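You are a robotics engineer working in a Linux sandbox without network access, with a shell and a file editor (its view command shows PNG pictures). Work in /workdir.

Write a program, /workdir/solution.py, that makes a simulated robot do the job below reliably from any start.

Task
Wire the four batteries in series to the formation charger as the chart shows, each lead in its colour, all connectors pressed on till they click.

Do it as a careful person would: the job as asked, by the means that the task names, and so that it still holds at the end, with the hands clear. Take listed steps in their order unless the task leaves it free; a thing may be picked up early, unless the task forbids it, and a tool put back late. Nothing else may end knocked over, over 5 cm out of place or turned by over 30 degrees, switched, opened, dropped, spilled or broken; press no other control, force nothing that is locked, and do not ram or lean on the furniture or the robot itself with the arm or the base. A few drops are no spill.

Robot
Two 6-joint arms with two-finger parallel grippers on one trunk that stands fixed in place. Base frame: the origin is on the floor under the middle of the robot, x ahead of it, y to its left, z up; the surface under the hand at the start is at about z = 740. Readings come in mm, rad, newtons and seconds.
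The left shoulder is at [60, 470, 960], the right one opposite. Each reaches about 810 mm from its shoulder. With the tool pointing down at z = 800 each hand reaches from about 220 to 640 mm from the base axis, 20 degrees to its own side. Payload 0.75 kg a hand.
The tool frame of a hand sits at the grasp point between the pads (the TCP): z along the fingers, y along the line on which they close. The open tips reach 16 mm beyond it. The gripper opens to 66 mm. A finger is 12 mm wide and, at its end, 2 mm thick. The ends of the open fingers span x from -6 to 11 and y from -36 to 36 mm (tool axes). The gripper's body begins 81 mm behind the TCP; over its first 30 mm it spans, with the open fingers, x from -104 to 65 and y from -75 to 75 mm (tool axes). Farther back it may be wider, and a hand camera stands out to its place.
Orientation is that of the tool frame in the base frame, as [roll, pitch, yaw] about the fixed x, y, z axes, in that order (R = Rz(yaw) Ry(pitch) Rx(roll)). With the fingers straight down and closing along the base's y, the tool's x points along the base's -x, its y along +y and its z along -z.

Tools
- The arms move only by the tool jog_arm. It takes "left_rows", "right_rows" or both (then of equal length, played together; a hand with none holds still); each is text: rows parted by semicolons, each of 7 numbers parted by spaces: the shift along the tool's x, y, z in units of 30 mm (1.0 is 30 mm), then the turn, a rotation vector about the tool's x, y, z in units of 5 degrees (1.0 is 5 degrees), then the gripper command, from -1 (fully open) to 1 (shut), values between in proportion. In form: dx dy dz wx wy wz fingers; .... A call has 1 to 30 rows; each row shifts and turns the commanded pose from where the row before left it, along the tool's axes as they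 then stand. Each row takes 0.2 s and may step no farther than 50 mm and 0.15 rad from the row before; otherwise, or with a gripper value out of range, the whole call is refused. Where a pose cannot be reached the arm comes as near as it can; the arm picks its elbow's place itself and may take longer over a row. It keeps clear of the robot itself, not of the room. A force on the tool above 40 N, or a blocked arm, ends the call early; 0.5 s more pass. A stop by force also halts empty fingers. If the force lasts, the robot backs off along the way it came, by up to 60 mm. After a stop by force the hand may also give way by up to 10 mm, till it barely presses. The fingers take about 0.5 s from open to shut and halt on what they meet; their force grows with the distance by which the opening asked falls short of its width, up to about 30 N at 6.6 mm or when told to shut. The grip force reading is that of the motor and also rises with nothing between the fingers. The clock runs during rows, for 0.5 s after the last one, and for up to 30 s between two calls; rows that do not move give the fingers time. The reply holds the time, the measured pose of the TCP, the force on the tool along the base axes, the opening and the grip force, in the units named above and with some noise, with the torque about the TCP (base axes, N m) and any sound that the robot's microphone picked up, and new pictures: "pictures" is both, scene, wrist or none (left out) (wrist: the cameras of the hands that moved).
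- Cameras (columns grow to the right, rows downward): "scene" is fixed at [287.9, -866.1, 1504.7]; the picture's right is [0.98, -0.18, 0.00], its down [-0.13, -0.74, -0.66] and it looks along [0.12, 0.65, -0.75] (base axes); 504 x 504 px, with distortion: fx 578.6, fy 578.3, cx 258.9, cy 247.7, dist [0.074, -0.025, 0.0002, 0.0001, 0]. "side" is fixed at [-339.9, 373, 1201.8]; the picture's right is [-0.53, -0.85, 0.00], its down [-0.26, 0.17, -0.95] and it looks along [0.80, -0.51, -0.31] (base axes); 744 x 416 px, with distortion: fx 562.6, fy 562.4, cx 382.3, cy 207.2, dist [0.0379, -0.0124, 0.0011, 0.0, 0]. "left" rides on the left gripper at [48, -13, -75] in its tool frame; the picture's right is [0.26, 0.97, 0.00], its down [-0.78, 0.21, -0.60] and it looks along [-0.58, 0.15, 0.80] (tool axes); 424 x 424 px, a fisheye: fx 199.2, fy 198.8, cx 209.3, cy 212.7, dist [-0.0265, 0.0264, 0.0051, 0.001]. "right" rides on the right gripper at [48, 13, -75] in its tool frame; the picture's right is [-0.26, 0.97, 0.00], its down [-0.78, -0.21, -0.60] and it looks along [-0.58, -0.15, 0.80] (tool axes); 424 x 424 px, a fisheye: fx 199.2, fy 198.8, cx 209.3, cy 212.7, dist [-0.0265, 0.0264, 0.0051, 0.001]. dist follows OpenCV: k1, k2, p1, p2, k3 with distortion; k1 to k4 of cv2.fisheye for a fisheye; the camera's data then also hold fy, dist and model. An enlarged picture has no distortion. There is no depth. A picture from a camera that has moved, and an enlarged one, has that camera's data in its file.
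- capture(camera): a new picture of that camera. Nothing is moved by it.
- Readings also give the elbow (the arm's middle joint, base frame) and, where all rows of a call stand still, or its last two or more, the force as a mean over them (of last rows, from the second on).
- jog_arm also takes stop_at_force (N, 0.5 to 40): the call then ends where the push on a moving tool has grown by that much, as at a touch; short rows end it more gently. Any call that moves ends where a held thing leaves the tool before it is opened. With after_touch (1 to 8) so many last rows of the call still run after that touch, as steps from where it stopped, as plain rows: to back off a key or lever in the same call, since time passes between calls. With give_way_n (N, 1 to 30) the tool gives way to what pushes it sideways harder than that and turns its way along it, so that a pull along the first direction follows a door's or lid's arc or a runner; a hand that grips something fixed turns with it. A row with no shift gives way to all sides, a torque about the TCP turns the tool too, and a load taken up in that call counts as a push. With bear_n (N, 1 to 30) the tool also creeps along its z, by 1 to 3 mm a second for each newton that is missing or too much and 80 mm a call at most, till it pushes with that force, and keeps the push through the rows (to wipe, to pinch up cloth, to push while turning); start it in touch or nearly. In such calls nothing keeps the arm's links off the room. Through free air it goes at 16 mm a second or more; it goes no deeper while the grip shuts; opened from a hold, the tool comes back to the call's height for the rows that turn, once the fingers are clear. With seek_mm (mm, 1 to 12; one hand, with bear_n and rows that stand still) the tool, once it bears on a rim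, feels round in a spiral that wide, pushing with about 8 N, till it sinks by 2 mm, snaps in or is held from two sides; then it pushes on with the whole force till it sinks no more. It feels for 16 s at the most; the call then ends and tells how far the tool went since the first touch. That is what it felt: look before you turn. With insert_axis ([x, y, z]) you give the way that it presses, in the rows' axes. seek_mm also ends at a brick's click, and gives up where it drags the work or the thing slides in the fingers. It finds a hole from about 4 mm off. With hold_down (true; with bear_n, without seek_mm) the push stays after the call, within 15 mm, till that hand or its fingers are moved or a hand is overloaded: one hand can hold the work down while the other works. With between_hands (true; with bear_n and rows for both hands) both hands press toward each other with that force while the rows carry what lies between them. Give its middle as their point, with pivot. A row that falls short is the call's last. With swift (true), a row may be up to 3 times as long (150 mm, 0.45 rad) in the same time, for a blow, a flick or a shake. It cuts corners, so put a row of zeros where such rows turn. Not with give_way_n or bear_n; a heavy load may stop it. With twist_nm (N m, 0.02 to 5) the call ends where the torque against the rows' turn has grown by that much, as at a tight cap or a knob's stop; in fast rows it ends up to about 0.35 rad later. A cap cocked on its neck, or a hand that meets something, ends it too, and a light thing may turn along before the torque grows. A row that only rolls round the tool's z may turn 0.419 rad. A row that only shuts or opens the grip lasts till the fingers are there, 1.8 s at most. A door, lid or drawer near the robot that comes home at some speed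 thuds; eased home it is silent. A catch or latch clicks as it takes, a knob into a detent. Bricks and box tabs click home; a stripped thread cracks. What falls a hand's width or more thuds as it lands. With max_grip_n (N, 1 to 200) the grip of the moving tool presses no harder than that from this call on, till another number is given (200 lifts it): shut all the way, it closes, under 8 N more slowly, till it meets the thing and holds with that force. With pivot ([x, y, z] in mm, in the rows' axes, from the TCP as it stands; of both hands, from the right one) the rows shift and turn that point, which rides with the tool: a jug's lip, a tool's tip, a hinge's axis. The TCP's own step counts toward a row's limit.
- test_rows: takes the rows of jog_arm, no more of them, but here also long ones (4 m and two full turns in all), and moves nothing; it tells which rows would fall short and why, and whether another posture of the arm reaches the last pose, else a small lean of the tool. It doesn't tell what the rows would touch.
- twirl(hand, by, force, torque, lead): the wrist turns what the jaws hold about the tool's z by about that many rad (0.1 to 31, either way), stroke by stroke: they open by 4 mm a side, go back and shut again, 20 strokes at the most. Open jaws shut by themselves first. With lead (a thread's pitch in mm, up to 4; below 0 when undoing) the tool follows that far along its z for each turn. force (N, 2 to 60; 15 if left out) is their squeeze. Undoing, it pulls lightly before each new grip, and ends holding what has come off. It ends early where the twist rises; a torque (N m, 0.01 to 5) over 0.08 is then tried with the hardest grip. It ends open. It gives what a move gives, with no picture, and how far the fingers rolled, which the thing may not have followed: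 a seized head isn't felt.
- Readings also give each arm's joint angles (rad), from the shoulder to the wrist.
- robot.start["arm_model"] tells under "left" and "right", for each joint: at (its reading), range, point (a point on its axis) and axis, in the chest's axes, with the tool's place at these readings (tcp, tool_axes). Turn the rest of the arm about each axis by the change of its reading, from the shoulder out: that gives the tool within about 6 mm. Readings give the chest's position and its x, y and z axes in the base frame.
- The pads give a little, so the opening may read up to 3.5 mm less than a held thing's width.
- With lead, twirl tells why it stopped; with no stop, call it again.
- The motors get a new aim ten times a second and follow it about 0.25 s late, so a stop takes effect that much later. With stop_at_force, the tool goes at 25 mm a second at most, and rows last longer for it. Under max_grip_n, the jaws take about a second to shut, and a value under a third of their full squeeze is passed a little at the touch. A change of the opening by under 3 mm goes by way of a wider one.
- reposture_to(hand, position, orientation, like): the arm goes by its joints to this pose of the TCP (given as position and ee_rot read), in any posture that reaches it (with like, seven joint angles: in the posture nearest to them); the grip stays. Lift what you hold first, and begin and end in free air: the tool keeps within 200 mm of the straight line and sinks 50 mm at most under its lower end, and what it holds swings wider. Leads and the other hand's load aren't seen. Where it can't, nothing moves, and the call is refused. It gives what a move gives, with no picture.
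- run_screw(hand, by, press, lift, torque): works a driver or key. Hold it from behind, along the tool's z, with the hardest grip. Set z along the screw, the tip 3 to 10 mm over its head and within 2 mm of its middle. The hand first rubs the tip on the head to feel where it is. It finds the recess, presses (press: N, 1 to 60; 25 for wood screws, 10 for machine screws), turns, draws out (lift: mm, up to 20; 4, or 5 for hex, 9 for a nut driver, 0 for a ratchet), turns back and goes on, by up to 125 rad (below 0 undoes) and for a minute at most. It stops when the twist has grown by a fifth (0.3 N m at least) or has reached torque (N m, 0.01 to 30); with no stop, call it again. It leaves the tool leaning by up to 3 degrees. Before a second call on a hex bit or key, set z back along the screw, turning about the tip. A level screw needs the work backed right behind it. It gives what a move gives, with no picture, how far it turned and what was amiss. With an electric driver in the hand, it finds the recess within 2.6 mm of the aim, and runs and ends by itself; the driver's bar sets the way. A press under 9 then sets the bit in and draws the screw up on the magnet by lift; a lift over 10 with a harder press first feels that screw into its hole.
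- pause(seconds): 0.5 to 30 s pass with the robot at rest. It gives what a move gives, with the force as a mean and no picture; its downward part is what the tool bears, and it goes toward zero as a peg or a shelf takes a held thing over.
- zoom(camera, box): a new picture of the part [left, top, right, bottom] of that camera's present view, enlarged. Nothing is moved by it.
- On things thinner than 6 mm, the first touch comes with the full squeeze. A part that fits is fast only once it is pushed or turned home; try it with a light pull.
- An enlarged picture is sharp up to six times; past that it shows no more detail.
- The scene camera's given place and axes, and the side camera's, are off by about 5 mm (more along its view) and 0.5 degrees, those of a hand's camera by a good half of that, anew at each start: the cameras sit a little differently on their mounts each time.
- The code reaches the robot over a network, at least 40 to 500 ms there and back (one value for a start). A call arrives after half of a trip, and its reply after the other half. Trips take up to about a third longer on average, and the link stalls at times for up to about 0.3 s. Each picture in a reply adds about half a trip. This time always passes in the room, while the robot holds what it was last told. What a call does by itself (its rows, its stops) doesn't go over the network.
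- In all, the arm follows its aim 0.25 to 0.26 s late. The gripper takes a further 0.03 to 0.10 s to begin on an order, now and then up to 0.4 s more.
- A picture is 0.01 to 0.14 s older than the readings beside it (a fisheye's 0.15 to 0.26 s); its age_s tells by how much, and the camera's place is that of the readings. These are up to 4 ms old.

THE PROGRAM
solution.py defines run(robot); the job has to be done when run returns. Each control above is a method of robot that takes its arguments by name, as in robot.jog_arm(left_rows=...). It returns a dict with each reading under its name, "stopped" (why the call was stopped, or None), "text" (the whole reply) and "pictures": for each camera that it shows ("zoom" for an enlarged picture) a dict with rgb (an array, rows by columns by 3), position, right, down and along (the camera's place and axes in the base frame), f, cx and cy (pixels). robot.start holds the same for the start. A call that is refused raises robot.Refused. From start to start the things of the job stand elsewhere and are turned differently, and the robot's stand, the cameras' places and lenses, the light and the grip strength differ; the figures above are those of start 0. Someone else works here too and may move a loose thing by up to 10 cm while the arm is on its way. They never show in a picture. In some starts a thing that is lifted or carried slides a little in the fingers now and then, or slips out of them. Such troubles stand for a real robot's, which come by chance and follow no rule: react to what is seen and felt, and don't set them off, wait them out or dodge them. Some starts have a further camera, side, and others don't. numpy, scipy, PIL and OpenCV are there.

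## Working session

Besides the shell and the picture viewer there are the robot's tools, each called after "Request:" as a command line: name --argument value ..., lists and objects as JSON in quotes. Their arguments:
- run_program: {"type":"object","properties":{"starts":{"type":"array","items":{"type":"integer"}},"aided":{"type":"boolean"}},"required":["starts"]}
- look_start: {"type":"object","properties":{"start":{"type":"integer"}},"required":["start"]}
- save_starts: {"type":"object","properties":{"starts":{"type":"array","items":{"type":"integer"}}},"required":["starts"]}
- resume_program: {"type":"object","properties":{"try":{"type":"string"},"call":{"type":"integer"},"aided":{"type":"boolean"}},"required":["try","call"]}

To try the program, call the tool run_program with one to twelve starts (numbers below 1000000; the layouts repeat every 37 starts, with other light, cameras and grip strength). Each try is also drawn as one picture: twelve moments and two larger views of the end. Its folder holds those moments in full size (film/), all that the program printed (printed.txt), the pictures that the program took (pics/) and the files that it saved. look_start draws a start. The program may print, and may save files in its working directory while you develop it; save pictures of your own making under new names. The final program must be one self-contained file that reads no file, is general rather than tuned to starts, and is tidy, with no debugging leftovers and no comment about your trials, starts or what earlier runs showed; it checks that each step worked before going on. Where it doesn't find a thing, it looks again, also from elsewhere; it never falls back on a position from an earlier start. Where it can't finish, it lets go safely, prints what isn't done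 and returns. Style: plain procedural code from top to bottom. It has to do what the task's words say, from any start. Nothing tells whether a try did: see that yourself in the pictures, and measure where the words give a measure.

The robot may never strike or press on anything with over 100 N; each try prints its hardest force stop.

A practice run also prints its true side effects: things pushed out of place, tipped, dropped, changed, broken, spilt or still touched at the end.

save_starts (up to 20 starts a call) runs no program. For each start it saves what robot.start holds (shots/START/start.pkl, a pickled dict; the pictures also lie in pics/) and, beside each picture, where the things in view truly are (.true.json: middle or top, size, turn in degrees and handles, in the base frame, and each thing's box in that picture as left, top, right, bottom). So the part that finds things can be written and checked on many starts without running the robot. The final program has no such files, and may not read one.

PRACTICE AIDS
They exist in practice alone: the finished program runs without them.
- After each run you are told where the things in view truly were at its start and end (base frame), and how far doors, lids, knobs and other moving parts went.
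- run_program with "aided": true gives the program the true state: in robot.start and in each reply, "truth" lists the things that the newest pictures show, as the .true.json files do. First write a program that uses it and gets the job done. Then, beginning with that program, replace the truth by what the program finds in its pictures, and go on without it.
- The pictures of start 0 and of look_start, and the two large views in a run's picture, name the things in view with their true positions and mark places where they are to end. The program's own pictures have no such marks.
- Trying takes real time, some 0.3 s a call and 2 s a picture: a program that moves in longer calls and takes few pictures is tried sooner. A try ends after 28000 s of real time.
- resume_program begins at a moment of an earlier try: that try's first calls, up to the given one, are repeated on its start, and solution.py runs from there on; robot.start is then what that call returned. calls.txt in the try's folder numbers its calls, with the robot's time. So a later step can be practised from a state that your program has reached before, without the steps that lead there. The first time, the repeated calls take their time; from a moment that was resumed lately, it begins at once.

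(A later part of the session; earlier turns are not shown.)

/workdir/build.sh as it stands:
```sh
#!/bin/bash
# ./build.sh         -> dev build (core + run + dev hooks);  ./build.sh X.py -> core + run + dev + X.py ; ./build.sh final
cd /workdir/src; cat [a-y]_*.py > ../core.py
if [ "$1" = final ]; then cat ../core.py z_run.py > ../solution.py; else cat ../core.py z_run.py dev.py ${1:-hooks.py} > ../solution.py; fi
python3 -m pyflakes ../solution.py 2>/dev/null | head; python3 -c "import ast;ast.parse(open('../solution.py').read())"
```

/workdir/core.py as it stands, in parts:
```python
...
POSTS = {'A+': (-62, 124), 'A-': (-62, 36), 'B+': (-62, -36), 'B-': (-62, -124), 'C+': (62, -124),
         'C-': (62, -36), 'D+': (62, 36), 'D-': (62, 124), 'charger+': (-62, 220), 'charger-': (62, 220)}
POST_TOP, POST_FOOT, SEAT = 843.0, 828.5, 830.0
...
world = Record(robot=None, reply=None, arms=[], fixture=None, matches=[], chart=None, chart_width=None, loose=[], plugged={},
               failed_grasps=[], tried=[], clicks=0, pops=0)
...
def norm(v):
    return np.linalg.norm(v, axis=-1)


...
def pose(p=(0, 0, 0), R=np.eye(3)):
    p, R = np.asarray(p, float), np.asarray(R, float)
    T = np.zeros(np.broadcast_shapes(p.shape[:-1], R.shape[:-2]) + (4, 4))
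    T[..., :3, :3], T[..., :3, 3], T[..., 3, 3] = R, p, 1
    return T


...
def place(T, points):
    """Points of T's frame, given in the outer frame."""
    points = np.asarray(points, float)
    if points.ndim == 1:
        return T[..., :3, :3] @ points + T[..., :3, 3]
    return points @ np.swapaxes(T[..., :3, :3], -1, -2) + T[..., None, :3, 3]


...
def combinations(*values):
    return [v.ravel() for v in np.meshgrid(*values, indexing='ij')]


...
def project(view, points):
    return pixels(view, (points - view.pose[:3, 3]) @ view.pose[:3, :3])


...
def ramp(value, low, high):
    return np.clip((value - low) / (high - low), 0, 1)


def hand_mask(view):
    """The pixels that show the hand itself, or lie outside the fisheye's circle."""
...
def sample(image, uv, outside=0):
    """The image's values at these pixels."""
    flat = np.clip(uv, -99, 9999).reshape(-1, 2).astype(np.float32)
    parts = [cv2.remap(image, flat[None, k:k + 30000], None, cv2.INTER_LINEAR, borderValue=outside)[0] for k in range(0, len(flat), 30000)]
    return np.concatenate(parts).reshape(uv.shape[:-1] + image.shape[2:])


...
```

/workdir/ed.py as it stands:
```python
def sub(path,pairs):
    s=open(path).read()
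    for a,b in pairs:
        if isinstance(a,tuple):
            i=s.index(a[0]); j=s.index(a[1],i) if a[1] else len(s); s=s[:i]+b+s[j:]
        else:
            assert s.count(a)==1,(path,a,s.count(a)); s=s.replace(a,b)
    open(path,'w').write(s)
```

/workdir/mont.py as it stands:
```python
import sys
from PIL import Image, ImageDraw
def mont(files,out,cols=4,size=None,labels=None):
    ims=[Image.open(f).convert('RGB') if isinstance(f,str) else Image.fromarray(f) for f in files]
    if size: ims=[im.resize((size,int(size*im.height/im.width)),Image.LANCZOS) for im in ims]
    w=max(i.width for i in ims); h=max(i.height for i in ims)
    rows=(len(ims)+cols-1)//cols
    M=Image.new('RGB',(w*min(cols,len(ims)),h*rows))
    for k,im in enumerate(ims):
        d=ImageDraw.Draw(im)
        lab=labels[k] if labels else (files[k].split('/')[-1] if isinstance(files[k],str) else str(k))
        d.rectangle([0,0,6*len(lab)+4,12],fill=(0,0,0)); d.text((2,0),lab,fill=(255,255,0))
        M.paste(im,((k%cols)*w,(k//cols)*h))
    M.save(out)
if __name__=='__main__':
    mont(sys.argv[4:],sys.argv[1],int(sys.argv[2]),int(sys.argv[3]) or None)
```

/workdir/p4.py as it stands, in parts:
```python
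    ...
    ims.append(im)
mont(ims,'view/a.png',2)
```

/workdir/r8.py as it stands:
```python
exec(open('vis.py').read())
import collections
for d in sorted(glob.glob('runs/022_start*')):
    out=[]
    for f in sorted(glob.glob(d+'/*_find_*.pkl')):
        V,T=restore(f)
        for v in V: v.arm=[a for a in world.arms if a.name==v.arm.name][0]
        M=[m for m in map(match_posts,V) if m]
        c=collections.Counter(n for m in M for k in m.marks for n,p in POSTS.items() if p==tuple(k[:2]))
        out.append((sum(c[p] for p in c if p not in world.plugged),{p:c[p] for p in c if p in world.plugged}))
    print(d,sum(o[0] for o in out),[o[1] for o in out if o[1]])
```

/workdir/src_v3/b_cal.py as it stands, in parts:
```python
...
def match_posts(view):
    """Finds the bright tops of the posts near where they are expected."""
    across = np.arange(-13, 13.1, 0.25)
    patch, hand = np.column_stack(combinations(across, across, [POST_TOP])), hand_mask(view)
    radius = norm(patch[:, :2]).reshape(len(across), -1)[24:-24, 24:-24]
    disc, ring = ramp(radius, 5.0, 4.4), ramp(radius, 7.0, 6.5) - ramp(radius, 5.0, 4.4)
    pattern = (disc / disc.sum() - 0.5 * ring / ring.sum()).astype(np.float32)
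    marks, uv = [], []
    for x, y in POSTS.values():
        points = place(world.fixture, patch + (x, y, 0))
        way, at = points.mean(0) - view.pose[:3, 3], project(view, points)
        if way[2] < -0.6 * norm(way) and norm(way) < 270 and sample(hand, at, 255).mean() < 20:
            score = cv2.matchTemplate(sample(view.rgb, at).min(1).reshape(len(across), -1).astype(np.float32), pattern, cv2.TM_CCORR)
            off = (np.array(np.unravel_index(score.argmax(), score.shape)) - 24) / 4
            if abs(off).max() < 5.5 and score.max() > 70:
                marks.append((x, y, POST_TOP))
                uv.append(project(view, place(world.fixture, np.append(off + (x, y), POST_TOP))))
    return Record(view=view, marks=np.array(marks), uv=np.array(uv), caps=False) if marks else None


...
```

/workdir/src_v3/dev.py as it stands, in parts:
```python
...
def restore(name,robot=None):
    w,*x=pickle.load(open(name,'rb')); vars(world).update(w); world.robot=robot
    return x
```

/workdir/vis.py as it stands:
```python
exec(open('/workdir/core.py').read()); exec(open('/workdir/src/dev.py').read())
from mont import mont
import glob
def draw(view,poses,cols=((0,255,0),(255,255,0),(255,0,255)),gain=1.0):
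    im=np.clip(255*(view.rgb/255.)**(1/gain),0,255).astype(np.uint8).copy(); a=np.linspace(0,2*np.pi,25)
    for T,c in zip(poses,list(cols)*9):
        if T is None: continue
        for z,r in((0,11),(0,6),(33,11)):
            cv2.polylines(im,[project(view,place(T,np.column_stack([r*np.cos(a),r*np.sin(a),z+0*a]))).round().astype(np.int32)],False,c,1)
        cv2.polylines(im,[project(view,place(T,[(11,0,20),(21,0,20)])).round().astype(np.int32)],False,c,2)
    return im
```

```bash
cd /workdir && cat > r9.py <<'E'
exec(open('vis.py').read())
P={True:[],False:[]}
across = np.arange(-13, 13.1, 0.25); patch=np.column_stack(combinations(across, across, [POST_TOP]))
radius = norm(patch[:, :2]).reshape(len(across), -1)[24:-24, 24:-24]
disc, ring = ramp(radius, 5.0, 4.4), ramp(radius, 7.0, 6.5) - ramp(radius, 5.0, 4.4)
pattern = (disc / disc.sum() - 0.5 * ring / ring.sum()).astype(np.float32)
for d in sorted(glob.glob('runs/022_start*')):
    for f in sorted(glob.glob(d+'/*_find_*.pkl'))[::2]:
        V,T=restore(f)
        for v in V:
            v.arm=[a for a in world.arms if a.name==v.arm.name][0]; hand=hand_mask(v)
            for n,(x,y) in POSTS.items():
                points = place(world.fixture, patch + (x, y, 0)); way, at = points.mean(0) - v.pose[:3, 3], project(v, points)
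                if way[2] < -0.6 * norm(way) and norm(way) < 270 and sample(hand, at, 255).mean() < 20:
                    im=sample(v.rgb,at).reshape(len(across),-1,3); s=cv2.matchTemplate(im.min(2).astype(np.float32), pattern, cv2.TM_CCORR)
                    off=(np.array(np.unravel_index(s.argmax(), s.shape)) - 24) / 4
                    P[n in world.plugged].append((s.max(),s[16:33,16:33].max(),norm(off),im,n,way[2]/norm(way)))
for k in P:
    a=np.array([p[:3] for p in P[k]]); print(k,len(a),np.percentile(a,[0,2,10,50,90,98,100],axis=0).T)
A=sorted(P[True],key=lambda p:-p[1])[:24]; B=sorted(P[False],key=lambda p:p[1])[:24:2]+P[False][::len(P[False])//12][:12]
rows=[]
for L in(A[:12],A[12:],B[:12],B[12:]):
    r=[]
    for p in L:
        im=p[3].copy(); cv2.putText(im,f'{p[1]:.0f} {p[4][-3:]}',(2,12),0,.4,(0,255,0)); r.append(im)
    rows.append(np.hstack(r))
cv2.imwrite('view/a.png',np.vstack(rows)[...,::-1])
E
python3 r9.py
```

```text
True 527 [[ 13.45  18.55  26.37  48.41  72.52  88.95 102.17]
 [ 10.14  14.2   18.49  33.69  63.82  87.7  101.39]
 [  0.25   1.95   4.07   6.45   8.49   8.49   8.49]]
False 754 [[ 17.78  37.23 101.42 149.71 166.1  172.23 183.44]
 [ 16.66  21.16 100.91 149.69 166.07 172.23 183.44]
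 [  0.     0.     0.25   0.5    2.     8.49   8.49]]
```

View /workdir/view/a.png

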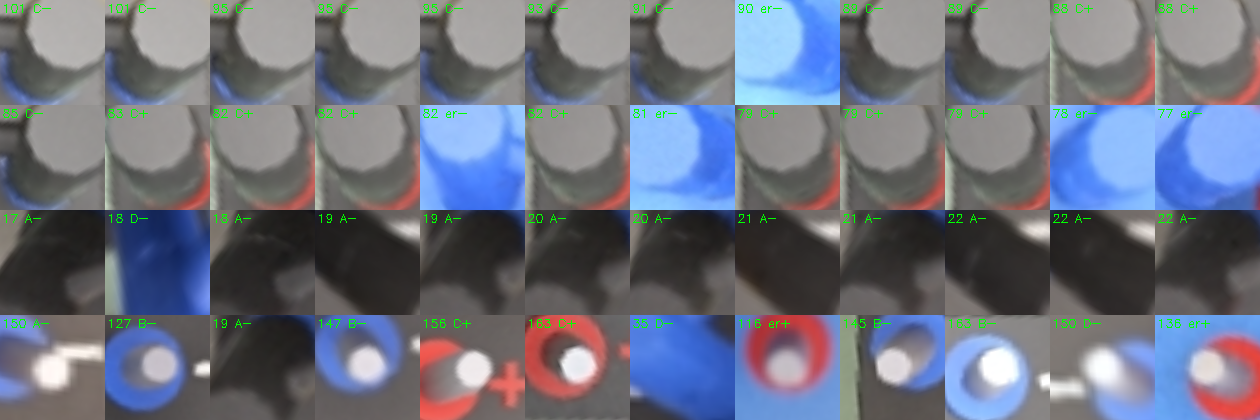

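```bash
cd /workdir && python3 - <<'E'
s=open('r9.py').read()
s=s.replace("P[n in world.plugged].append((s.max(),s[16:33,16:33].max(),norm(off),im,n,way[2]/norm(way)))",
"""s2=cv2.matchTemplate(im.min(2).astype(np.float32), (disc/disc.sum()-ring/ring.sum()).astype(np.float32), cv2.TM_CCORR)
                    if s.max()>70 and abs(off).max()<5.5: P[n in world.plugged].append((s.max(),s2.flat[s.argmax()],norm(off),im,n,way[2]/norm(way)))""")
s=s[:s.index('A=sorted')]
exec(s)
E
```

```text
True 30 [[ 71.39  71.63  72.6   79.73  95.24 102.17 102.17]
 [ 12.65  12.99  14.06  19.18  28.52  30.95  30.95]
 [  1.27   1.64   4.09   4.74   5.33   5.55   5.55]]
False 694 [[ 70.11 100.21 121.29 151.01 166.31 172.59 183.44]
 [ 14.7   40.77  58.46  85.15 104.67 115.85 136.01]
 [  0.     0.     0.25   0.5    1.21   2.27   5.86]]
```

```bash
cd /workdir && python3 - <<'E'
from ed import sub
sub('src/b_cal.py',[
("""    disc, ring = ramp(radius, 5.0, 4.4), ramp(radius, 7.0, 6.5) - ramp(radius, 5.0, 4.4)
    pattern = (disc / disc.sum() - 0.5 * ring / ring.sum()).astype(np.float32)
""","""    shapes = np.float32([ramp(radius, 5.0, 4.4), ramp(radius, 7.0, 6.5) - ramp(radius, 5.0, 4.4)])
"""),
("""            score = cv2.matchTemplate(sample(view.rgb, at).min(1).reshape(len(across), -1).astype(np.float32), pattern, cv2.TM_CCORR)
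            off = (np.array(np.unravel_index(score.argmax(), score.shape)) - 24) / 4
            if abs(off).max() < 5.5 and score.max() > 70:
""","""            image = sample(view.rgb, at).min(1).reshape(len(across), -1).astype(np.float32)
            disc, ring = (cv2.matchTemplate(image, shape / shape.sum(), cv2.TM_CCORR) for shape in shapes)
            best = np.unravel_index((disc - 0.5 * ring).argmax(), disc.shape)
            off = (np.array(best) - 24) / 4
            if abs(off).max() < 5.5 and disc[best] - ring[best] > max(38, 70 - 0.5 * ring[best]):
""")])
E
./build.sh; python3 r8.py; (OMP_NUM_THREADS=1 FAULT=0.15 timeout 500 python3 fake.py f 1 4 14 > /tmp/f0.txt & OMP_NUM_THREADS=1 timeout 500 python3 fake.py f 3 33 16 30 19 > /tmp/f27.txt; wait; cat /tmp/f0.txt /tmp/f27.txt)
```

```text
runs/022_start0 59 []
runs/022_start1 472 []
runs/022_start10 42 []
runs/022_start2 87 []
runs/022_start3 244 []
runs/022_start5 263 [{'C-': 1}]
runs/022_start8 84 []
runs/022_start9 94 []
== 1 [475, 0] done 5 moves 1 replugs 1 fails 0 90s
== 4 [525, -50] done 5 moves 1 replugs 2 fails 1 67s
best_option 0.29+1.84 left (63.0,416.0,756.0) tilt 0 top@0 boot@-134/0 charger- lean -12 s 11.0 off 0.0 around -158  
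lay True [-141.  372.]->[-23. 375.] top 1045 near src 2 end off 9 rows 39 
plug charger- boot 112 
best_option 2.19+0.00 left (-1.7,361.7,751.0) tilt 90 top@104 boot@14/-11 D- lean 44 s 30.2 off 0.0 around -105  
plug D- boot -165 
best_option 0.16+0.91 left (-151.0,317.0,756.0) tilt 0 top@0 boot@19/0 charger+ lean 0 s 11.0 off 0.0 around 180  
lay True [ 54. 361.]->[-103.  385.] top 1054 near src 3 end off 5 rows 42 
plug charger+ boot 112 
best_option 2.87+0.00 left (-92.2,349.4,751.0) tilt 90 top@8 boot@-82/24 A+ lean -63 s 30.2 off 0.0 around 98  
plug A+ boot 142 
best_option 0.25+2.50 right (53.0,-230.0,756.0) tilt 0 top@0 boot@-120/0 C- lean 24 s 11.0 off 0.0 around -15  
lay True [ -98. -284.]->[  57. -215.] top 1046 near src 2 end off 8 rows 31 
plug C- boot -98 
best_option 4.94+0.00 right (50.7,-216.3,751.0) tilt 90 top@138 boot@48/51 D+ lean 90 s 5.5 off 0.0 around -53 MOVE 
resting_poses (57.0,-195.0,755.7) tilt 100 top@-105 boot@173/37 
best_option 1.65+0.00 right (56.8,-195.0,755.7) tilt 100 top@-105 boot@173/37 D+ lean 51 s 30.2 off 0.0 around -67  
plug D+ boot -98 
best_option 0.47+0.00 left (62.0,36.0,846.5) tilt 0 top@0 boot@-98/0 D+ lean -44 s 11.0 off 0.0 around 38  
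plug D+ boot -83 
replug REPLUG 
best_option 0.14+0.78 right (7.0,-246.0,756.0) tilt 0 top@0 boot@-64/0 B+ lean 0 s 11.0 off 0.0 around 158  
lay True [-149. -201.]->[-123. -215.] top 1047 near src 0 end off 6 rows 33 
plug B+ boot -120 
best_option 2.42+0.00 right (-122.6,-219.9,751.0) tilt 90 top@72 boot@-18/36 A- lean -80 s 30.2 off 0.0 around 135  
plug A- boot -142 
best_option 1.45+0.59 right (19.0,-361.0,751.0) tilt 90 top@131 boot@41/0 B- lean 70 s 5.5 off 0.0 around -98  
lay True [  19. -361.]->[ -63. -295.] top 1056 near src 1 end off 3 rows 39 
glide FAILED 
plug B- boot -120 
best_option 1.54+0.00 right (-52.9,-281.8,751.0) tilt 90 top@-127 boot@143/18 C+ lean 44 s 30.2 off 0.0 around -75  
plug C+ boot -105 
best_option 0.03+0.00 right (62.0,-124.0,846.5) tilt 0 top@0 boot@-105/0 C+ lean -12 s 11.0 off 0.0 around 158  
plug C+ boot -105 
replug REPLUG 
== 14 [475, -100] done 5 moves 1 replugs 0 fails 1 77s
best_option 0.30+1.65 left (64.0,416.0,756.0) tilt 0 top@0 boot@-70/0 charger- lean 12 s 11.0 off 0.0 around 7  
lay True [-141.  373.]->[ 17. 385.] top 1045 near src 2 end off 9 rows 51 
plug charger- boot 82 
best_option 1.68+0.00 left (13.9,373.6,751.0) tilt 90 top@85 boot@-5/49 D- lean 51 s 30.2 off 0.0 around -38  
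plug D- boot 120 
best_option 0.08+1.13 left (-156.0,317.0,756.0) tilt 0 top@0 boot@133/0 charger+ lean 0 s 11.0 off 0.0 around -158  cpu 5
lay True [-121.  138.]->[-103.  385.] top 1053 near src 3 end off 6 rows 37 
plug charger+ boot 128 
best_option 2.00+0.00 left (-98.2,371.1,751.0) tilt 90 top@-123 boot@-33/87 A+ lean 70 s 8.0 off 0.0 around 15  
plug A+ boot 172 
best_option 0.22+2.02 right (-113.0,-219.0,756.0) tilt 0 top@0 boot@0/0 C- lean 0 s 11.0 off 0.0 around -22  
lay True [  26. -302.]->[  17. -215.] top 1055 near src 1 end off 5 rows 35 
glide FAILED 
plug C- boot -83 
best_option 3.80+0.00 right (23.6,-203.5,751.0) tilt 90 top@56 boot@146/19 D+ lean -90 s 5.5 off 0.0 around -98 MOVE 
resting_poses (127.0,-195.0,753.0) tilt 90 top@-105 boot@-15/7 
best_option 1.78+0.00 right (126.9,-195.0,753.0) tilt 90 top@-105 boot@-15/7 D+ lean -51 s 30.2 off 0.0 around -105  
plug D+ boot -173 
best_option 0.11+0.83 right (77.0,-301.0,756.0) tilt 0 top@0 boot@174/0 B+ lean 12 s 11.0 off 0.0 around 150  cpu 4
lay True [ 197. -350.]->[-123. -215.] top 1053 near src 2 end off 5 rows 38 
plug B+ boot -128 
best_option 1.26+0.00 right (-111.5,-215.9,751.0) tilt 90 top@-178 boot@92/75 A- lean 51 s 11.0 off 0.0 around -8  
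plug A- boot -173 
best_option 0.14+0.57 right (63.0,-284.0,756.0) tilt 0 top@0 boot@81/0 C+ lean 0 s 11.0 off 0.0 around -158  
lay True [-141. -329.]->[  17. -295.] top 1046 near src 0 end off 5 rows 51 
plug C+ boot -105 
best_option 0.65+0.00 right (19.1,-268.6,751.0) tilt 90 top@-39 boot@51/88 B- lean -51 s 11.0 off 0.0 around 180  
plug B- boot -53 
== 3 [475, 0] done 5 moves 1 replugs 0 fails 0 68s
== 33 [525, -150] done 5 moves 1 replugs 0 fails 0 62s
== 16 [425, 0] done 5 moves 1 replugs 0 fails 0 78s
== 30 [475, 0] done 5 moves 2 replugs 0 fails 0 88s
== 19 [425, -200] done 5 moves 1 replugs 1 fails 3 78s
best_option 0.66+1.91 left (149.0,366.0,756.0) tilt 0 top@0 boot@-128/0 charger- lean 12 s 14.0 off 0.0 around -22  
lay True [119. 172.]->[-23. 375.] top 1170 near src 33 end off 6 rows 59 
plug charger- boot 128 
best_option 2.18+0.00 left (-9.8,361.5,751.0) tilt 90 top@41 boot@-49/16 D- lean 51 s 30.2 off 0.0 around -83  
plug D- boot 172 
best_option 0.25+0.00 right (62.0,124.0,846.5) tilt 0 top@0 boot@172/0 D- lean -12 s 11.0 off 0.0 around -158  
glide FAILED 
plug D- boot 112 
replug REPLUG 
best_option 0.19+1.30 left (53.0,361.0,756.0) tilt 0 top@0 boot@-110/0 charger+ lean -12 s 11.0 off 0.0 around 23  
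lay True [-151.  316.]->[-103.  385.] top 1049 near src 1 end off 6 rows 39 
glide FAILED 
glide FAILED 
plug charger+ boot 128 
best_option 1.36+0.00 left (-107.4,361.6,751.0) tilt 90 top@53 boot@-37/34 A+ lean 44 s 30.2 off 0.0 around -53  
plug A+ boot 142 
best_option 0.08+1.03 right (53.0,-338.0,756.0) tilt 0 top@0 boot@-128/0 C- lean 0 s 11.0 off 0.0 around 23  
lay True [-151. -383.]->[ 167. -185.] top 1050 near src 1 end off 7 rows 44 
plug C- boot -53 
best_option 2.25+0.00 right (165.1,-172.0,751.0) tilt 90 top@-157 boot@113/5 D+ lean -63 s 30.2 off 0.0 around 82  
plug D+ boot -90 
best_option 0.38+1.42 right (-148.0,-73.0,756.0) tilt 0 top@0 boot@99/0 B+ lean 0 s 11.0 off 0.0 around 23  
lay True [-112.  -23.]->[-123. -215.] top 1055 near src 0 end off 4 rows 55 
plug B+ boot -120 
best_option 3.37+0.00 right (-115.1,-220.6,751.0) tilt 90 top@63 boot@153/-6 A- lean -90 s 8.0 off 0.0 around -75 MOVE cpu 4
resting_poses (-133.0,-195.0,753.0) tilt 90 top@-60 boot@30/-15 
best_option 1.22+0.00 right (-133.0,-195.0,753.0) tilt 90 top@-60 boot@30/-15 A- lean -51 s 8.0 off 0.0 around -60  
plug A- boot -158 
best_option 0.01+0.54 right (64.0,-284.0,756.0) tilt 0 top@0 boot@-128/0 C+ lean 0 s 11.0 off 0.0 around 158  
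lay True [-141. -328.]->[  57. -295.] top 1053 near src 2 end off 5 rows 33 
plug C+ boot -98 
best_option 2.21+0.00 right (58.2,-277.3,751.0) tilt 90 top@177 boot@87/17 B- lean -80 s 30.2 off 0.0 around 120  
plug B- boot 0 
```

```bash
cd /workdir && rm -rf src_v4 && cp -r src src_v4 && ./build.sh
```

```text
(no output)
```

Request:
run_program --starts '[37,38,40,41,42,48,51,53,56,64,67,70]' --aided true

```text
start 37: the program ran to its end; ended at 287 s after 131 calls; force stops 0; side effects: form plug0a is still touched; form plug0b is still touched; picture: runs/024_start37/film.png
truly, at the start (base frame, mm): red lead middle [507.0, 180.0, 768.0]; red connector middle [438.0, 232.0, 756.0], turned 63.0 degrees; red connector middle [540.0, 55.0, 756.0], turned 117.0 degrees; black lead middle [363.0, -355.0, 749.0]; black connector middle [274.0, -423.0, 756.0], turned 53.0 degrees; black connector middle [479.0, -379.0, 756.0], turned 169.0 degrees; black lead middle [379.0, -419.0, 749.0]; black connector middle [284.0, -479.0, 756.0], turned 112.0 degrees; black connector middle [489.0, -431.0, 756.0], turned 91.0 degrees; black lead middle [370.0, -541.0, 752.0]; black connector middle [499.0, -565.0, 756.0], turned -162.0 degrees; black connector middle [286.0, -539.0, 756.0], turned 123.0 degrees; blue lead middle [549.0, 257.0, 752.0]; blue connector middle [467.0, 180.0, 756.0], turned 15.0 degrees; blue connector middle [505.0, 326.0, 756.0], turned 8.0 degrees
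truly, at the end (base frame, mm): red lead middle [134.0, 279.0, 958.0]; red connector middle [107.0, 240.0, 1052.0], turned 116.0 degrees; red connector middle [185.0, 280.0, 832.0], turned -132.0 degrees; black lead middle [363.0, -355.0, 749.0]; black connector middle [274.0, -423.0, 756.0], turned 53.0 degrees; black connector middle [479.0, -379.0, 756.0], turned 169.0 degrees; black lead middle [379.0, -419.0, 749.0]; black connector middle [284.0, -479.0, 756.0], turned 112.0 degrees; black connector middle [489.0, -431.0, 756.0], turned 91.0 degrees; black lead middle [370.0, -541.0, 752.0]; black connector middle [499.0, -565.0, 756.0], turned -162.0 degrees; black connector middle [286.0, -539.0, 756.0], turned 123.0 degrees; blue lead middle [549.0, 257.0, 752.0]; blue connector middle [467.0, 180.0, 756.0], turned 15.0 degrees; blue connector middle [505.0, 326.0, 756.0], turned 8.0 degrees; knurled thumb nut middle [350.0, -640.0, 750.0], turned -90.0 degrees

start 38: the program ran to its end; ended at 232 s after 101 calls; force stops 0; side effects: form plug4b is still touched; form red lead0 is still touched; picture: runs/024_start38/film.png
truly, at the start (base frame, mm): red lead middle [583.0, 346.0, 765.0]; red connector middle [598.0, 467.0, 756.0], turned -142.0 degrees; red connector middle [635.0, 279.0, 756.0], turned -129.0 degrees; black lead middle [302.0, -28.0, 749.0]; black connector middle [350.0, 34.0, 756.0], turned 145.0 degrees; black connector middle [321.0, -62.0, 756.0], turned -77.0 degrees; black lead middle [442.0, -331.0, 759.0]; black connector middle [332.0, -327.0, 756.0], turned -95.0 degrees; black connector middle [540.0, -279.0, 756.0], turned -61.0 degrees; black lead middle [410.0, -366.0, 755.0]; black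 connector middle [322.0, -385.0, 756.0], turned -179.0 degrees; black connector middle [529.0, -341.0, 756.0], turned 146.0 degrees; blue lead middle [482.0, 418.0, 749.0]; blue connector middle [387.0, 361.0, 756.0], turned 83.0 degrees; blue connector middle [570.0, 371.0, 757.0], turned 84.0 degrees; knurled thumb nut middle [400.0, -490.0, 750.0], turned -90.0 degrees
truly, at the end (base frame, mm): red lead middle [501.0, 360.0, 929.0]; red connector middle [483.0, 397.0, 893.0], turned 179.0 degrees; red connector middle [509.0, 346.0, 832.0], turned -81.0 degrees; black lead middle [302.0, -28.0, 749.0]; black connector middle [350.0, 34.0, 756.0], turned 145.0 degrees; black connector middle [321.0, -62.0, 756.0], turned -77.0 degrees; black lead middle [442.0, -331.0, 759.0]; black connector middle [332.0, -327.0, 756.0], turned -95.0 degrees; black connector middle [540.0, -279.0, 756.0], turned -61.0 degrees; black lead middle [410.0, -366.0, 755.0]; black connector middle [322.0, -385.0, 756.0], turned -179.0 degrees; black connector middle [529.0, -341.0, 756.0], turned 146.0 degrees; blue lead middle [475.0, 395.0, 878.0]; blue connector middle [457.0, 386.0, 751.0], turned 34.0 degrees; blue connector middle [494.0, 361.0, 975.0], turned 101.0 degrees; knurled thumb nut middle [400.0, -490.0, 750.0], turned -90.0 degrees

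start 40: the program ran to its end; ended at 243 s after 104 calls; force stops 0; side effects: form plug4b is still touched; picture: runs/024_start40/film.png
truly, at the start (base frame, mm): red lead middle [408.0, 333.0, 756.0]; red connector middle [324.0, 316.0, 756.0], turned 166.0 degrees; red connector middle [529.0, 361.0, 756.0], turned -113.0 degrees; black lead middle [387.0, -249.0, 749.0]; black connector middle [331.0, -278.0, 756.0], turned -174.0 degrees; black connector middle [461.0, -191.0, 756.0], turned -48.0 degrees; black lead middle [433.0, -283.0, 749.0]; black connector middle [334.0, -329.0, 756.0], turned 34.0 degrees; black connector middle [538.0, -284.0, 756.0], turned -138.0 degrees; black lead middle [551.0, -128.0, 802.0]; black connector middle [566.0, -171.0, 757.0], turned 177.0 degrees; black connector middle [590.0, -129.0, 757.0], turned 80.0 degrees; blue lead middle [450.0, 423.0, 756.0]; blue connector middle [335.0, 371.0, 756.0], turned 57.0 degrees; blue connector middle [541.0, 416.0, 756.0], turned -8.0 degrees
truly, at the end (base frame, mm): red lead middle [407.0, 333.0, 750.0]; red connector middle [324.0, 316.0, 756.0], turned 166.0 degrees; red connector middle [528.0, 360.0, 758.0], turned -114.0 degrees; black lead middle [387.0, -249.0, 749.0]; black connector middle [331.0, -278.0, 756.0], turned -174.0 degrees; black connector middle [461.0, -191.0, 756.0], turned -48.0 degrees; black lead middle [433.0, -283.0, 749.0]; black connector middle [334.0, -329.0, 756.0], turned 34.0 degrees; black connector middle [538.0, -284.0, 756.0], turned -138.0 degrees; black lead middle [551.0, -128.0, 802.0]; black connector middle [566.0, -171.0, 757.0], turned 177.0 degrees; black connector middle [590.0, -129.0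, 757.0], turned 80.0 degrees; blue lead middle [451.0, 332.0, 891.0]; blue connector middle [457.0, 332.0, 758.0], turned -162.0 degrees; blue connector middle [463.0, 354.0, 975.0], turned 111.0 degrees; knurled thumb nut middle [400.0, -490.0, 750.0], turned -90.0 degrees

start 41: the program ran to its end; ended at 234 s after 100 calls; force stops 0; side effects: form plug4b is still touched; picture: runs/024_start41/film.png
truly, at the start (base frame, mm): red lead middle [478.0, 331.0, 749.0]; red connector middle [374.0, 267.0, 756.0], turned 19.0 degrees; red connector middle [579.0, 311.0, 756.0], turned 141.0 degrees; black lead middle [496.0, -271.0, 749.0]; black connector middle [427.0, -334.0, 756.0], turned 74.0 degrees; black connector middle [577.0, -280.0, 756.0], turned -120.0 degrees; black lead middle [469.0, -272.0, 752.0]; black connector middle [532.0, -297.0, 756.0], turned -64.0 degrees; black connector middle [376.0, -251.0, 756.0], turned 165.0 degrees; black lead middle [465.0, -389.0, 796.0]; black connector middle [389.0, -411.0, 751.0], turned 164.0 degrees; black connector middle [544.0, -411.0, 751.0], turned 41.0 degrees; blue lead middle [485.0, 364.0, 751.0]; blue connector middle [384.0, 322.0, 756.0], turned 14.0 degrees; blue connector middle [588.0, 366.0, 756.0], turned -134.0 degrees; knurled thumb nut middle [450.0, -540.0, 750.0], turned -90.0 degrees
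truly, at the end (base frame, mm): red lead middle [478.0, 331.0, 749.0]; red connector middle [374.0, 267.0, 756.0], turned 19.0 degrees; red connector middle [579.0, 311.0, 756.0], turned 141.0 degrees; black lead middle [496.0, -271.0, 749.0]; black connector middle [427.0, -334.0, 756.0], turned 74.0 degrees; black connector middle [577.0, -280.0, 756.0], turned -120.0 degrees; black lead middle [469.0, -272.0, 752.0]; black connector middle [532.0, -297.0, 756.0], turned -64.0 degrees; black connector middle [376.0, -251.0, 756.0], turned 165.0 degrees; black lead middle [465.0, -389.0, 796.0]; black connector middle [389.0, -411.0, 751.0], turned 164.0 degrees; black connector middle [544.0, -411.0, 751.0], turned 41.0 degrees; blue lead middle [503.0, 345.0, 880.0]; blue connector middle [498.0, 351.0, 751.0], turned 149.0 degrees; blue connector middle [517.0, 308.0, 971.0], turned 131.0 degrees; knurled thumb nut middle [450.0, -540.0, 750.0], turned -90.0 degrees

start 42: the program ran to its end; ended at 366 s after 157 calls; force stops 0; side effects: form plug0a is still touched; picture: runs/024_start42/film.png
truly, at the start (base frame, mm): red lead middle [612.0, 135.0, 756.0]; red connector middle [602.0, 212.0, 756.0], turned 54.0 degrees; red connector middle [606.0, 6.0, 756.0], turned 121.0 degrees; black lead middle [398.0, -345.0, 753.0]; black connector middle [324.0, -374.0, 756.0], turned -172.0 degrees; black connector middle [529.0, -329.0, 757.0], turned -153.0 degrees; black lead middle [401.0, -540.0, 752.0]; black connector middle [345.0, -439.0, 756.0], turned -92.0 degrees; black connector middle [491.0, -526.0, 756.0], turned -109.0 degrees; black lead middle [371.0, -335.0, 755.0]; black connector middle [310.0, -223.0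, 756.0], turned -61.0 degrees; black connector middle [431.0, -342.0, 756.0], turned -83.0 degrees; blue lead middle [456.0, 287.0, 750.0]; blue connector middle [334.0, 271.0, 756.0], turned 48.0 degrees; blue connector middle [539.0, 317.0, 756.0], turned -63.0 degrees; knurled thumb nut middle [400.0, -590.0, 750.0], turned -90.0 degrees
truly, at the end (base frame, mm): red lead middle [610.0, 136.0, 770.0]; red connector middle [597.0, 215.0, 783.0], turned 48.0 degrees; red connector middle [606.0, 6.0, 756.0], turned 119.0 degrees; black lead middle [398.0, -345.0, 753.0]; black connector middle [324.0, -374.0, 756.0], turned -172.0 degrees; black connector middle [529.0, -329.0, 757.0], turned -153.0 degrees; black lead middle [401.0, -540.0, 752.0]; black connector middle [345.0, -439.0, 756.0], turned -92.0 degrees; black connector middle [491.0, -526.0, 756.0], turned -109.0 degrees; black lead middle [371.0, -335.0, 755.0]; black connector middle [310.0, -223.0, 756.0], turned -61.0 degrees; black connector middle [431.0, -342.0, 756.0], turned -83.0 degrees; blue lead middle [456.0, 287.0, 750.0]; blue connector middle [334.0, 271.0, 756.0], turned 48.0 degrees; blue connector middle [539.0, 317.0, 756.0], turned -63.0 degrees; wiring chart middle [846.0, -29.0, 873.0], turned -86.0 degrees

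start 48: the program ran to its end; ended at 230 s after 99 calls; force stops 0; side effects: form plug4b is still touched; picture: runs/024_start48/film.png
truly, at the start (base frame, mm): red lead middle [470.0, 281.0, 749.0]; red connector middle [374.0, 217.0, 756.0], turned 25.0 degrees; red connector middle [579.0, 261.0, 756.0], turned 162.0 degrees; black lead middle [483.0, -335.0, 758.0]; black connector middle [374.0, -374.0, 756.0], turned 98.0 degrees; black connector middle [579.0, -328.0, 756.0], turned 3.0 degrees; black lead middle [495.0, -415.0, 757.0]; black connector middle [383.0, -428.0, 756.0], turned -81.0 degrees; black connector middle [588.0, -383.0, 756.0], turned 15.0 degrees; black lead middle [459.0, -435.0, 760.0]; black connector middle [375.0, -485.0, 756.0], turned 145.0 degrees; black connector middle [579.0, -439.0, 756.0], turned 111.0 degrees; blue lead middle [487.0, 294.0, 755.0]; blue connector middle [384.0, 271.0, 756.0], turned -72.0 degrees; blue connector middle [589.0, 316.0, 756.0], turned 107.0 degrees
truly, at the end (base frame, mm): red lead middle [470.0, 280.0, 749.0]; red connector middle [374.0, 216.0, 756.0], turned 24.0 degrees; red connector middle [579.0, 261.0, 756.0], turned 162.0 degrees; black lead middle [483.0, -335.0, 758.0]; black connector middle [374.0, -374.0, 756.0], turned 98.0 degrees; black connector middle [579.0, -328.0, 756.0], turned 3.0 degrees; black lead middle [495.0, -415.0, 757.0]; black connector middle [383.0, -428.0, 756.0], turned -81.0 degrees; black connector middle [588.0, -383.0, 756.0], turned 15.0 degrees; black lead middle [459.0, -435.0, 760.0]; black connector middle [375.0, -485.0, 756.0], turned 145.0 degrees; black connector middle [579.0, -439.0, 756.0], turned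 111.0 degrees; blue lead middle [482.0, 269.0, 876.0]; blue connector middle [490.0, 275.0, 751.0], turned -61.0 degrees; blue connector middle [504.0, 251.0, 970.0], turned 113.0 degrees; knurled thumb nut middle [450.0, -590.0, 750.0], turned -90.0 degrees

start 51: the program ran to its end; ended at 305 s after 130 calls; force stops 0; side effects: form plug4a is still touched; picture: runs/024_start51/film.png
truly, at the start (base frame, mm): red lead middle [320.0, 124.0, 754.0]; red connector middle [354.0, 38.0, 756.0], turned -109.0 degrees; red connector middle [319.0, 217.0, 756.0], turned 133.0 degrees; black lead middle [452.0, -324.0, 750.0]; black connector middle [362.0, -319.0, 756.0], turned 0.0 degrees; black connector middle [501.0, -402.0, 756.0], turned 158.0 degrees; black lead middle [439.0, -371.0, 751.0]; black connector middle [334.0, -429.0, 756.0], turned 85.0 degrees; black connector middle [538.0, -384.0, 756.0], turned 81.0 degrees; black lead middle [610.0, -398.0, 770.0]; black connector middle [552.0, -401.0, 756.0], turned 174.0 degrees; black connector middle [672.0, -450.0, 756.0], turned 29.0 degrees; blue lead middle [437.0, 265.0, 758.0]; blue connector middle [334.0, 273.0, 756.0], turned -115.0 degrees; blue connector middle [539.0, 316.0, 756.0], turned -70.0 degrees
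truly, at the end (base frame, mm): red lead middle [320.0, 124.0, 754.0]; red connector middle [354.0, 38.0, 756.0], turned -109.0 degrees; red connector middle [319.0, 217.0, 756.0], turned 133.0 degrees; black lead middle [452.0, -324.0, 750.0]; black connector middle [362.0, -319.0, 756.0], turned 0.0 degrees; black connector middle [501.0, -402.0, 756.0], turned 158.0 degrees; black lead middle [439.0, -371.0, 751.0]; black connector middle [334.0, -429.0, 756.0], turned 85.0 degrees; black connector middle [538.0, -384.0, 756.0], turned 81.0 degrees; black lead middle [610.0, -398.0, 770.0]; black connector middle [552.0, -401.0, 756.0], turned 174.0 degrees; black connector middle [672.0, -450.0, 756.0], turned 29.0 degrees; blue lead middle [477.0, 297.0, 875.0]; blue connector middle [469.0, 267.0, 975.0], turned 37.0 degrees; blue connector middle [483.0, 298.0, 751.0], turned 63.0 degrees; knurled thumb nut middle [400.0, -590.0, 750.0], turned -90.0 degrees

start 53: the program did not end by itself; ended at 210 s after 93 calls; force stops 0; side effects: form plug0a is still touched; picture: runs/024_start53/film.png
truly, at the start (base frame, mm): red lead middle [528.0, 145.0, 781.0]; red connector middle [577.0, 246.0, 756.0], turned -150.0 degrees; red connector middle [579.0, 84.0, 756.0], turned -172.0 degrees; black lead middle [581.0, -39.0, 773.0]; black connector middle [561.0, 34.0, 756.0], turned -120.0 degrees; black connector middle [573.0, -47.0, 756.0], turned 30.0 degrees; black lead middle [395.0, -270.0, 752.0]; black connector middle [284.0, -329.0, 756.0], turned 67.0 degrees; black connector middle [489.0, -285.0, 756.0], turned 74.0 degrees; black lead middle [525.0, -414.0, 783.0]; black connector middle [546.0, -434.0, 756.0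], turned -123.0 degrees; black connector middle [520.0, -397.0, 756.0], turned 22.0 degrees; blue lead middle [386.0, 394.0, 752.0]; blue connector middle [284.0, 371.0, 756.0], turned 93.0 degrees; blue connector middle [489.0, 416.0, 756.0], turned -90.0 degrees; wiring chart middle [743.0, 64.0, 873.0], turned -90.0 degrees
truly, at the end (base frame, mm): red lead middle [528.0, 143.0, 794.0]; red connector middle [577.0, 247.0, 785.0], turned -150.0 degrees; red connector middle [579.0, 84.0, 756.0], turned -172.0 degrees; black lead middle [581.0, -39.0, 773.0]; black connector middle [561.0, 34.0, 756.0], turned -120.0 degrees; black connector middle [573.0, -47.0, 756.0], turned 30.0 degrees; black lead middle [395.0, -270.0, 752.0]; black connector middle [284.0, -329.0, 756.0], turned 67.0 degrees; black connector middle [489.0, -285.0, 756.0], turned 74.0 degrees; black lead middle [525.0, -414.0, 783.0]; black connector middle [546.0, -434.0, 756.0], turned -123.0 degrees; black connector middle [520.0, -397.0, 756.0], turned 22.0 degrees; blue lead middle [386.0, 394.0, 752.0]; blue connector middle [284.0, 371.0, 756.0], turned 93.0 degrees; blue connector middle [489.0, 416.0, 756.0], turned -90.0 degrees; wiring chart middle [743.0, 64.0, 873.0], turned -90.0 degrees

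start 56: the program ran to its end; ended at 340 s after 143 calls; force stops 0; side effects: form plug4a is still touched; picture: runs/024_start56/film.png
truly, at the start (base frame, mm): red lead middle [374.0, 141.0, 749.0]; red connector middle [274.0, 116.0, 756.0], turned 74.0 degrees; red connector middle [478.0, 161.0, 756.0], turned -110.0 degrees; black lead middle [316.0, -202.0, 781.0]; black connector middle [277.0, -273.0, 756.0], turned 99.0 degrees; black connector middle [313.0, -223.0, 757.0], turned 8.0 degrees; black lead middle [365.0, -503.0, 754.0]; black connector middle [284.0, -528.0, 756.0], turned 134.0 degrees; black connector middle [489.0, -484.0, 756.0], turned -128.0 degrees; black lead middle [368.0, -549.0, 750.0]; black connector middle [274.0, -583.0, 756.0], turned 88.0 degrees; black connector middle [478.0, -538.0, 756.0], turned -128.0 degrees; blue lead middle [559.0, 50.0, 753.0]; blue connector middle [574.0, 166.0, 756.0], turned -128.0 degrees; blue connector middle [544.0, -28.0, 756.0], turned 170.0 degrees
truly, at the end (base frame, mm): red lead middle [374.0, 141.0, 749.0]; red connector middle [274.0, 116.0, 756.0], turned 74.0 degrees; red connector middle [478.0, 161.0, 756.0], turned -110.0 degrees; black lead middle [316.0, -202.0, 781.0]; black connector middle [277.0, -273.0, 756.0], turned 99.0 degrees; black connector middle [313.0, -223.0, 757.0], turned 8.0 degrees; black lead middle [365.0, -503.0, 754.0]; black connector middle [284.0, -528.0, 756.0], turned 134.0 degrees; black connector middle [489.0, -484.0, 756.0], turned -128.0 degrees; black lead middle [368.0, -549.0, 750.0]; black connector middle [274.0, -583.0, 756.0], turned 88.0 degrees; black connector middle [478.0, -538.0, 756.0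], turned -128.0 degrees; blue lead middle [401.0, 159.0, 874.0]; blue connector middle [427.0, 193.0, 968.0], turned -136.0 degrees; blue connector middle [399.0, 153.0, 757.0], turned 148.0 degrees; red-tipped plate group middle [615.0, 500.0, 873.0], turned 0.0 degrees

start 64: the program ran to its end; ended at 1368 s after 503 calls; force stops 1, the hardest at 44 N; side effects: form plug0a is still touched; picture: runs/024_start64/film.png
truly, at the start (base frame, mm): red lead middle [482.0, 379.0, 749.0]; red connector middle [374.0, 317.0, 756.0], turned 15.0 degrees; red connector middle [578.0, 361.0, 756.0], turned 128.0 degrees; black lead middle [462.0, -256.0, 756.0]; black connector middle [373.0, -274.0, 756.0], turned 160.0 degrees; black connector middle [579.0, -229.0, 756.0], turned -98.0 degrees; black lead middle [516.0, -187.0, 760.0]; black connector middle [607.0, -172.0, 756.0], turned -94.0 degrees; black connector middle [482.0, -184.0, 756.0], turned -169.0 degrees; black lead middle [478.0, -328.0, 749.0]; black connector middle [374.0, -383.0, 756.0], turned -4.0 degrees; black connector middle [579.0, -339.0, 756.0], turned 135.0 degrees; blue lead middle [476.0, 389.0, 761.0]; blue connector middle [383.0, 372.0, 756.0], turned 177.0 degrees; blue connector middle [589.0, 416.0, 756.0], turned -92.0 degrees
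truly, at the end (base frame, mm): red lead middle [397.0, 226.0, 883.0]; red connector middle [431.0, 202.0, 978.0], turned 123.0 degrees; red connector middle [401.0, 233.0, 751.0], turned -121.0 degrees; black lead middle [462.0, -256.0, 756.0]; black connector middle [373.0, -274.0, 756.0], turned 160.0 degrees; black connector middle [579.0, -229.0, 756.0], turned -98.0 degrees; black lead middle [516.0, -187.0, 760.0]; black connector middle [607.0, -172.0, 756.0], turned -94.0 degrees; black connector middle [482.0, -184.0, 756.0], turned -169.0 degrees; black lead middle [478.0, -328.0, 749.0]; black connector middle [374.0, -383.0, 756.0], turned -4.0 degrees; black connector middle [579.0, -339.0, 756.0], turned 135.0 degrees; blue lead middle [475.0, 391.0, 763.0]; blue connector middle [382.0, 374.0, 756.0], turned 169.0 degrees; blue connector middle [588.0, 416.0, 756.0], turned -94.0 degrees; knurled thumb nut middle [450.0, -490.0, 750.0], turned -90.0 degrees

start 67: the program ran to its end; ended at 226 s after 104 calls; force stops 0; side effects: form plug4a is still touched; picture: runs/024_start67/film.png
truly, at the start (base frame, mm): red lead middle [421.0, 340.0, 757.0]; red connector middle [323.0, 317.0, 756.0], turned -102.0 degrees; red connector middle [530.0, 361.0, 756.0], turned 99.0 degrees; black lead middle [433.0, -289.0, 755.0]; black connector middle [342.0, -265.0, 756.0], turned -124.0 degrees; black connector middle [519.0, -224.0, 756.0], turned -59.0 degrees; black lead middle [592.0, -146.0, 769.0]; black connector middle [652.0, -67.0, 756.0], turned -158.0 degrees; black connector middle [568.0, -245.0, 756.0], turned 30.0 degrees; black lead middle [678.0, -361.0, 749.0]; black connector middle [586.0, -397.0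, 756.0], turned 55.0 degrees; black connector middle [728.0, -272.0, 756.0], turned -114.0 degrees; blue lead middle [689.0, 423.0, 752.0]; blue connector middle [604.0, 407.0, 756.0], turned -24.0 degrees; blue connector middle [679.0, 411.0, 756.0], turned 90.0 degrees
truly, at the end (base frame, mm): red lead middle [421.0, 340.0, 757.0]; red connector middle [323.0, 317.0, 756.0], turned -102.0 degrees; red connector middle [530.0, 361.0, 756.0], turned 99.0 degrees; black lead middle [433.0, -289.0, 755.0]; black connector middle [342.0, -265.0, 756.0], turned -124.0 degrees; black connector middle [519.0, -224.0, 756.0], turned -59.0 degrees; black lead middle [592.0, -146.0, 769.0]; black connector middle [652.0, -67.0, 756.0], turned -158.0 degrees; black connector middle [568.0, -245.0, 756.0], turned 30.0 degrees; black lead middle [678.0, -361.0, 749.0]; black connector middle [586.0, -397.0, 756.0], turned 55.0 degrees; black connector middle [728.0, -272.0, 756.0], turned -114.0 degrees; blue lead middle [647.0, 369.0, 882.0]; blue connector middle [606.0, 343.0, 973.0], turned 51.0 degrees; blue connector middle [631.0, 356.0, 753.0], turned -12.0 degrees; knurled thumb nut middle [400.0, -490.0, 750.0], turned -90.0 degrees

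start 70: the program ran to its end; ended at 332 s after 133 calls; force stops 0; side effects: form plug4a is still touched; picture: runs/024_start70/film.png
truly, at the start (base frame, mm): red lead middle [454.0, 194.0, 751.0]; red connector middle [376.0, 165.0, 756.0], turned -122.0 degrees; red connector middle [578.0, 212.0, 756.0], turned -154.0 degrees; black lead middle [517.0, -443.0, 758.0]; black connector middle [514.0, -349.0, 756.0], turned 8.0 degrees; black connector middle [441.0, -518.0, 756.0], turned -31.0 degrees; black lead middle [475.0, -456.0, 753.0]; black connector middle [384.0, -480.0, 756.0], turned 147.0 degrees; black connector middle [589.0, -433.0, 756.0], turned -93.0 degrees; black lead middle [471.0, -463.0, 749.0]; black connector middle [374.0, -533.0, 756.0], turned 40.0 degrees; black connector middle [579.0, -489.0, 756.0], turned 151.0 degrees; blue lead middle [481.0, 242.0, 757.0]; blue connector middle [383.0, 221.0, 756.0], turned -109.0 degrees; blue connector middle [589.0, 265.0, 756.0], turned 102.0 degrees
truly, at the end (base frame, mm): red lead middle [454.0, 194.0, 751.0]; red connector middle [376.0, 165.0, 756.0], turned -122.0 degrees; red connector middle [578.0, 212.0, 756.0], turned -154.0 degrees; black lead middle [517.0, -443.0, 758.0]; black connector middle [514.0, -349.0, 756.0], turned 8.0 degrees; black connector middle [441.0, -518.0, 756.0], turned -31.0 degrees; black lead middle [475.0, -456.0, 753.0]; black connector middle [384.0, -480.0, 756.0], turned 147.0 degrees; black connector middle [589.0, -433.0, 756.0], turned -93.0 degrees; black lead middle [471.0, -463.0, 749.0]; black connector middle [374.0, -533.0, 756.0], turned 40.0 degrees; black connector middle [579.0, -489.0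, 756.0], turned 151.0 degrees; blue lead middle [477.0, 275.0, 876.0]; blue connector middle [476.0, 253.0, 977.0], turned 16.0 degrees; blue connector middle [476.0, 277.0, 752.0], turned -142.0 degrees; knurled thumb nut middle [450.0, -640.0, 750.0], turned -90.0 degrees
```

```bash
cd /workdir; for s in 37 38 40 41 42 48 51 53 56 64 67 70; do echo "== $s: $(tail -n 6 runs/024_start$s/log.txt | grep -v '^ *\^' | cut -c1-170 | tail -n 4 | tr '\n' '|')"; done; cat runs/024_start53/printed.txt | tail; tail -n 3 runs/024_start53/calls.txt | cut -c1-300
```

```text
== 37:     m=after(r,*a,**k)|TypeError: <lambda>() got an unexpected keyword argument 'vias'||[287s #131] END 0 clicked; cpu 48|
== 38:     m=after(r,*a,**k)|TypeError: <lambda>() got an unexpected keyword argument 'vias'||[232s #101] END 0 clicked; cpu 43|
== 40:     m=after(r,*a,**k)|TypeError: <lambda>() got an unexpected keyword argument 'vias'||[243s #104] END 0 clicked; cpu 42|
== 41:     m=after(r,*a,**k)|TypeError: <lambda>() got an unexpected keyword argument 'vias'||[234s #100] END 0 clicked; cpu 40|
== 42:  [-110718.97  302666.33   19215.16]| [  -1260.41    3445.52     218.74]].||[366s #157] END 0 clicked; cpu 90|
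== 48:     m=after(r,*a,**k)|TypeError: <lambda>() got an unexpected keyword argument 'vias'||[230s #99] END 0 clicked; cpu 38|
== 51:     m=after(r,*a,**k)|TypeError: <lambda>() got an unexpected keyword argument 'vias'||[304s #130] END 0 clicked; cpu 52|
== 53: [184s #82] best_option 0.37+2.00 left [152. 246.] charger+ lean 0 s 11.0 off 0.0 around -22  anchor [-43. 415.] cpu 4|[199s #86] last_look [-0.1 -0.  -0.5] |[208s #92] grip 0 -> 21.0 |[208s #92] take lean -0 s 10.7 off 1.1 around -23 q [ 0.4   1.    0.95  0.02  1.21 -2.6 ] |
== 56:     m=after(r,*a,**k)|TypeError: <lambda>() got an unexpected keyword argument 'vias'||[340s #143] END 0 clicked; cpu 63|
== 64:     m=after(r,*a,**k)|TypeError: <lambda>() got an unexpected keyword argument 'vias'||[1368s #503] END 0 clicked; cpu 390|
== 67:     m=after(r,*a,**k)|TypeError: <lambda>() got an unexpected keyword argument 'vias'||[226s #104] END 0 clicked; cpu 41|
== 70:     m=after(r,*a,**k)|TypeError: <lambda>() got an unexpected keyword argument 'vias'||[332s #133] END 0 clicked; cpu 53|
91 206.0 s jog_arm
92 207.9 s jog_arm
93 209.8 s jog_arm
```

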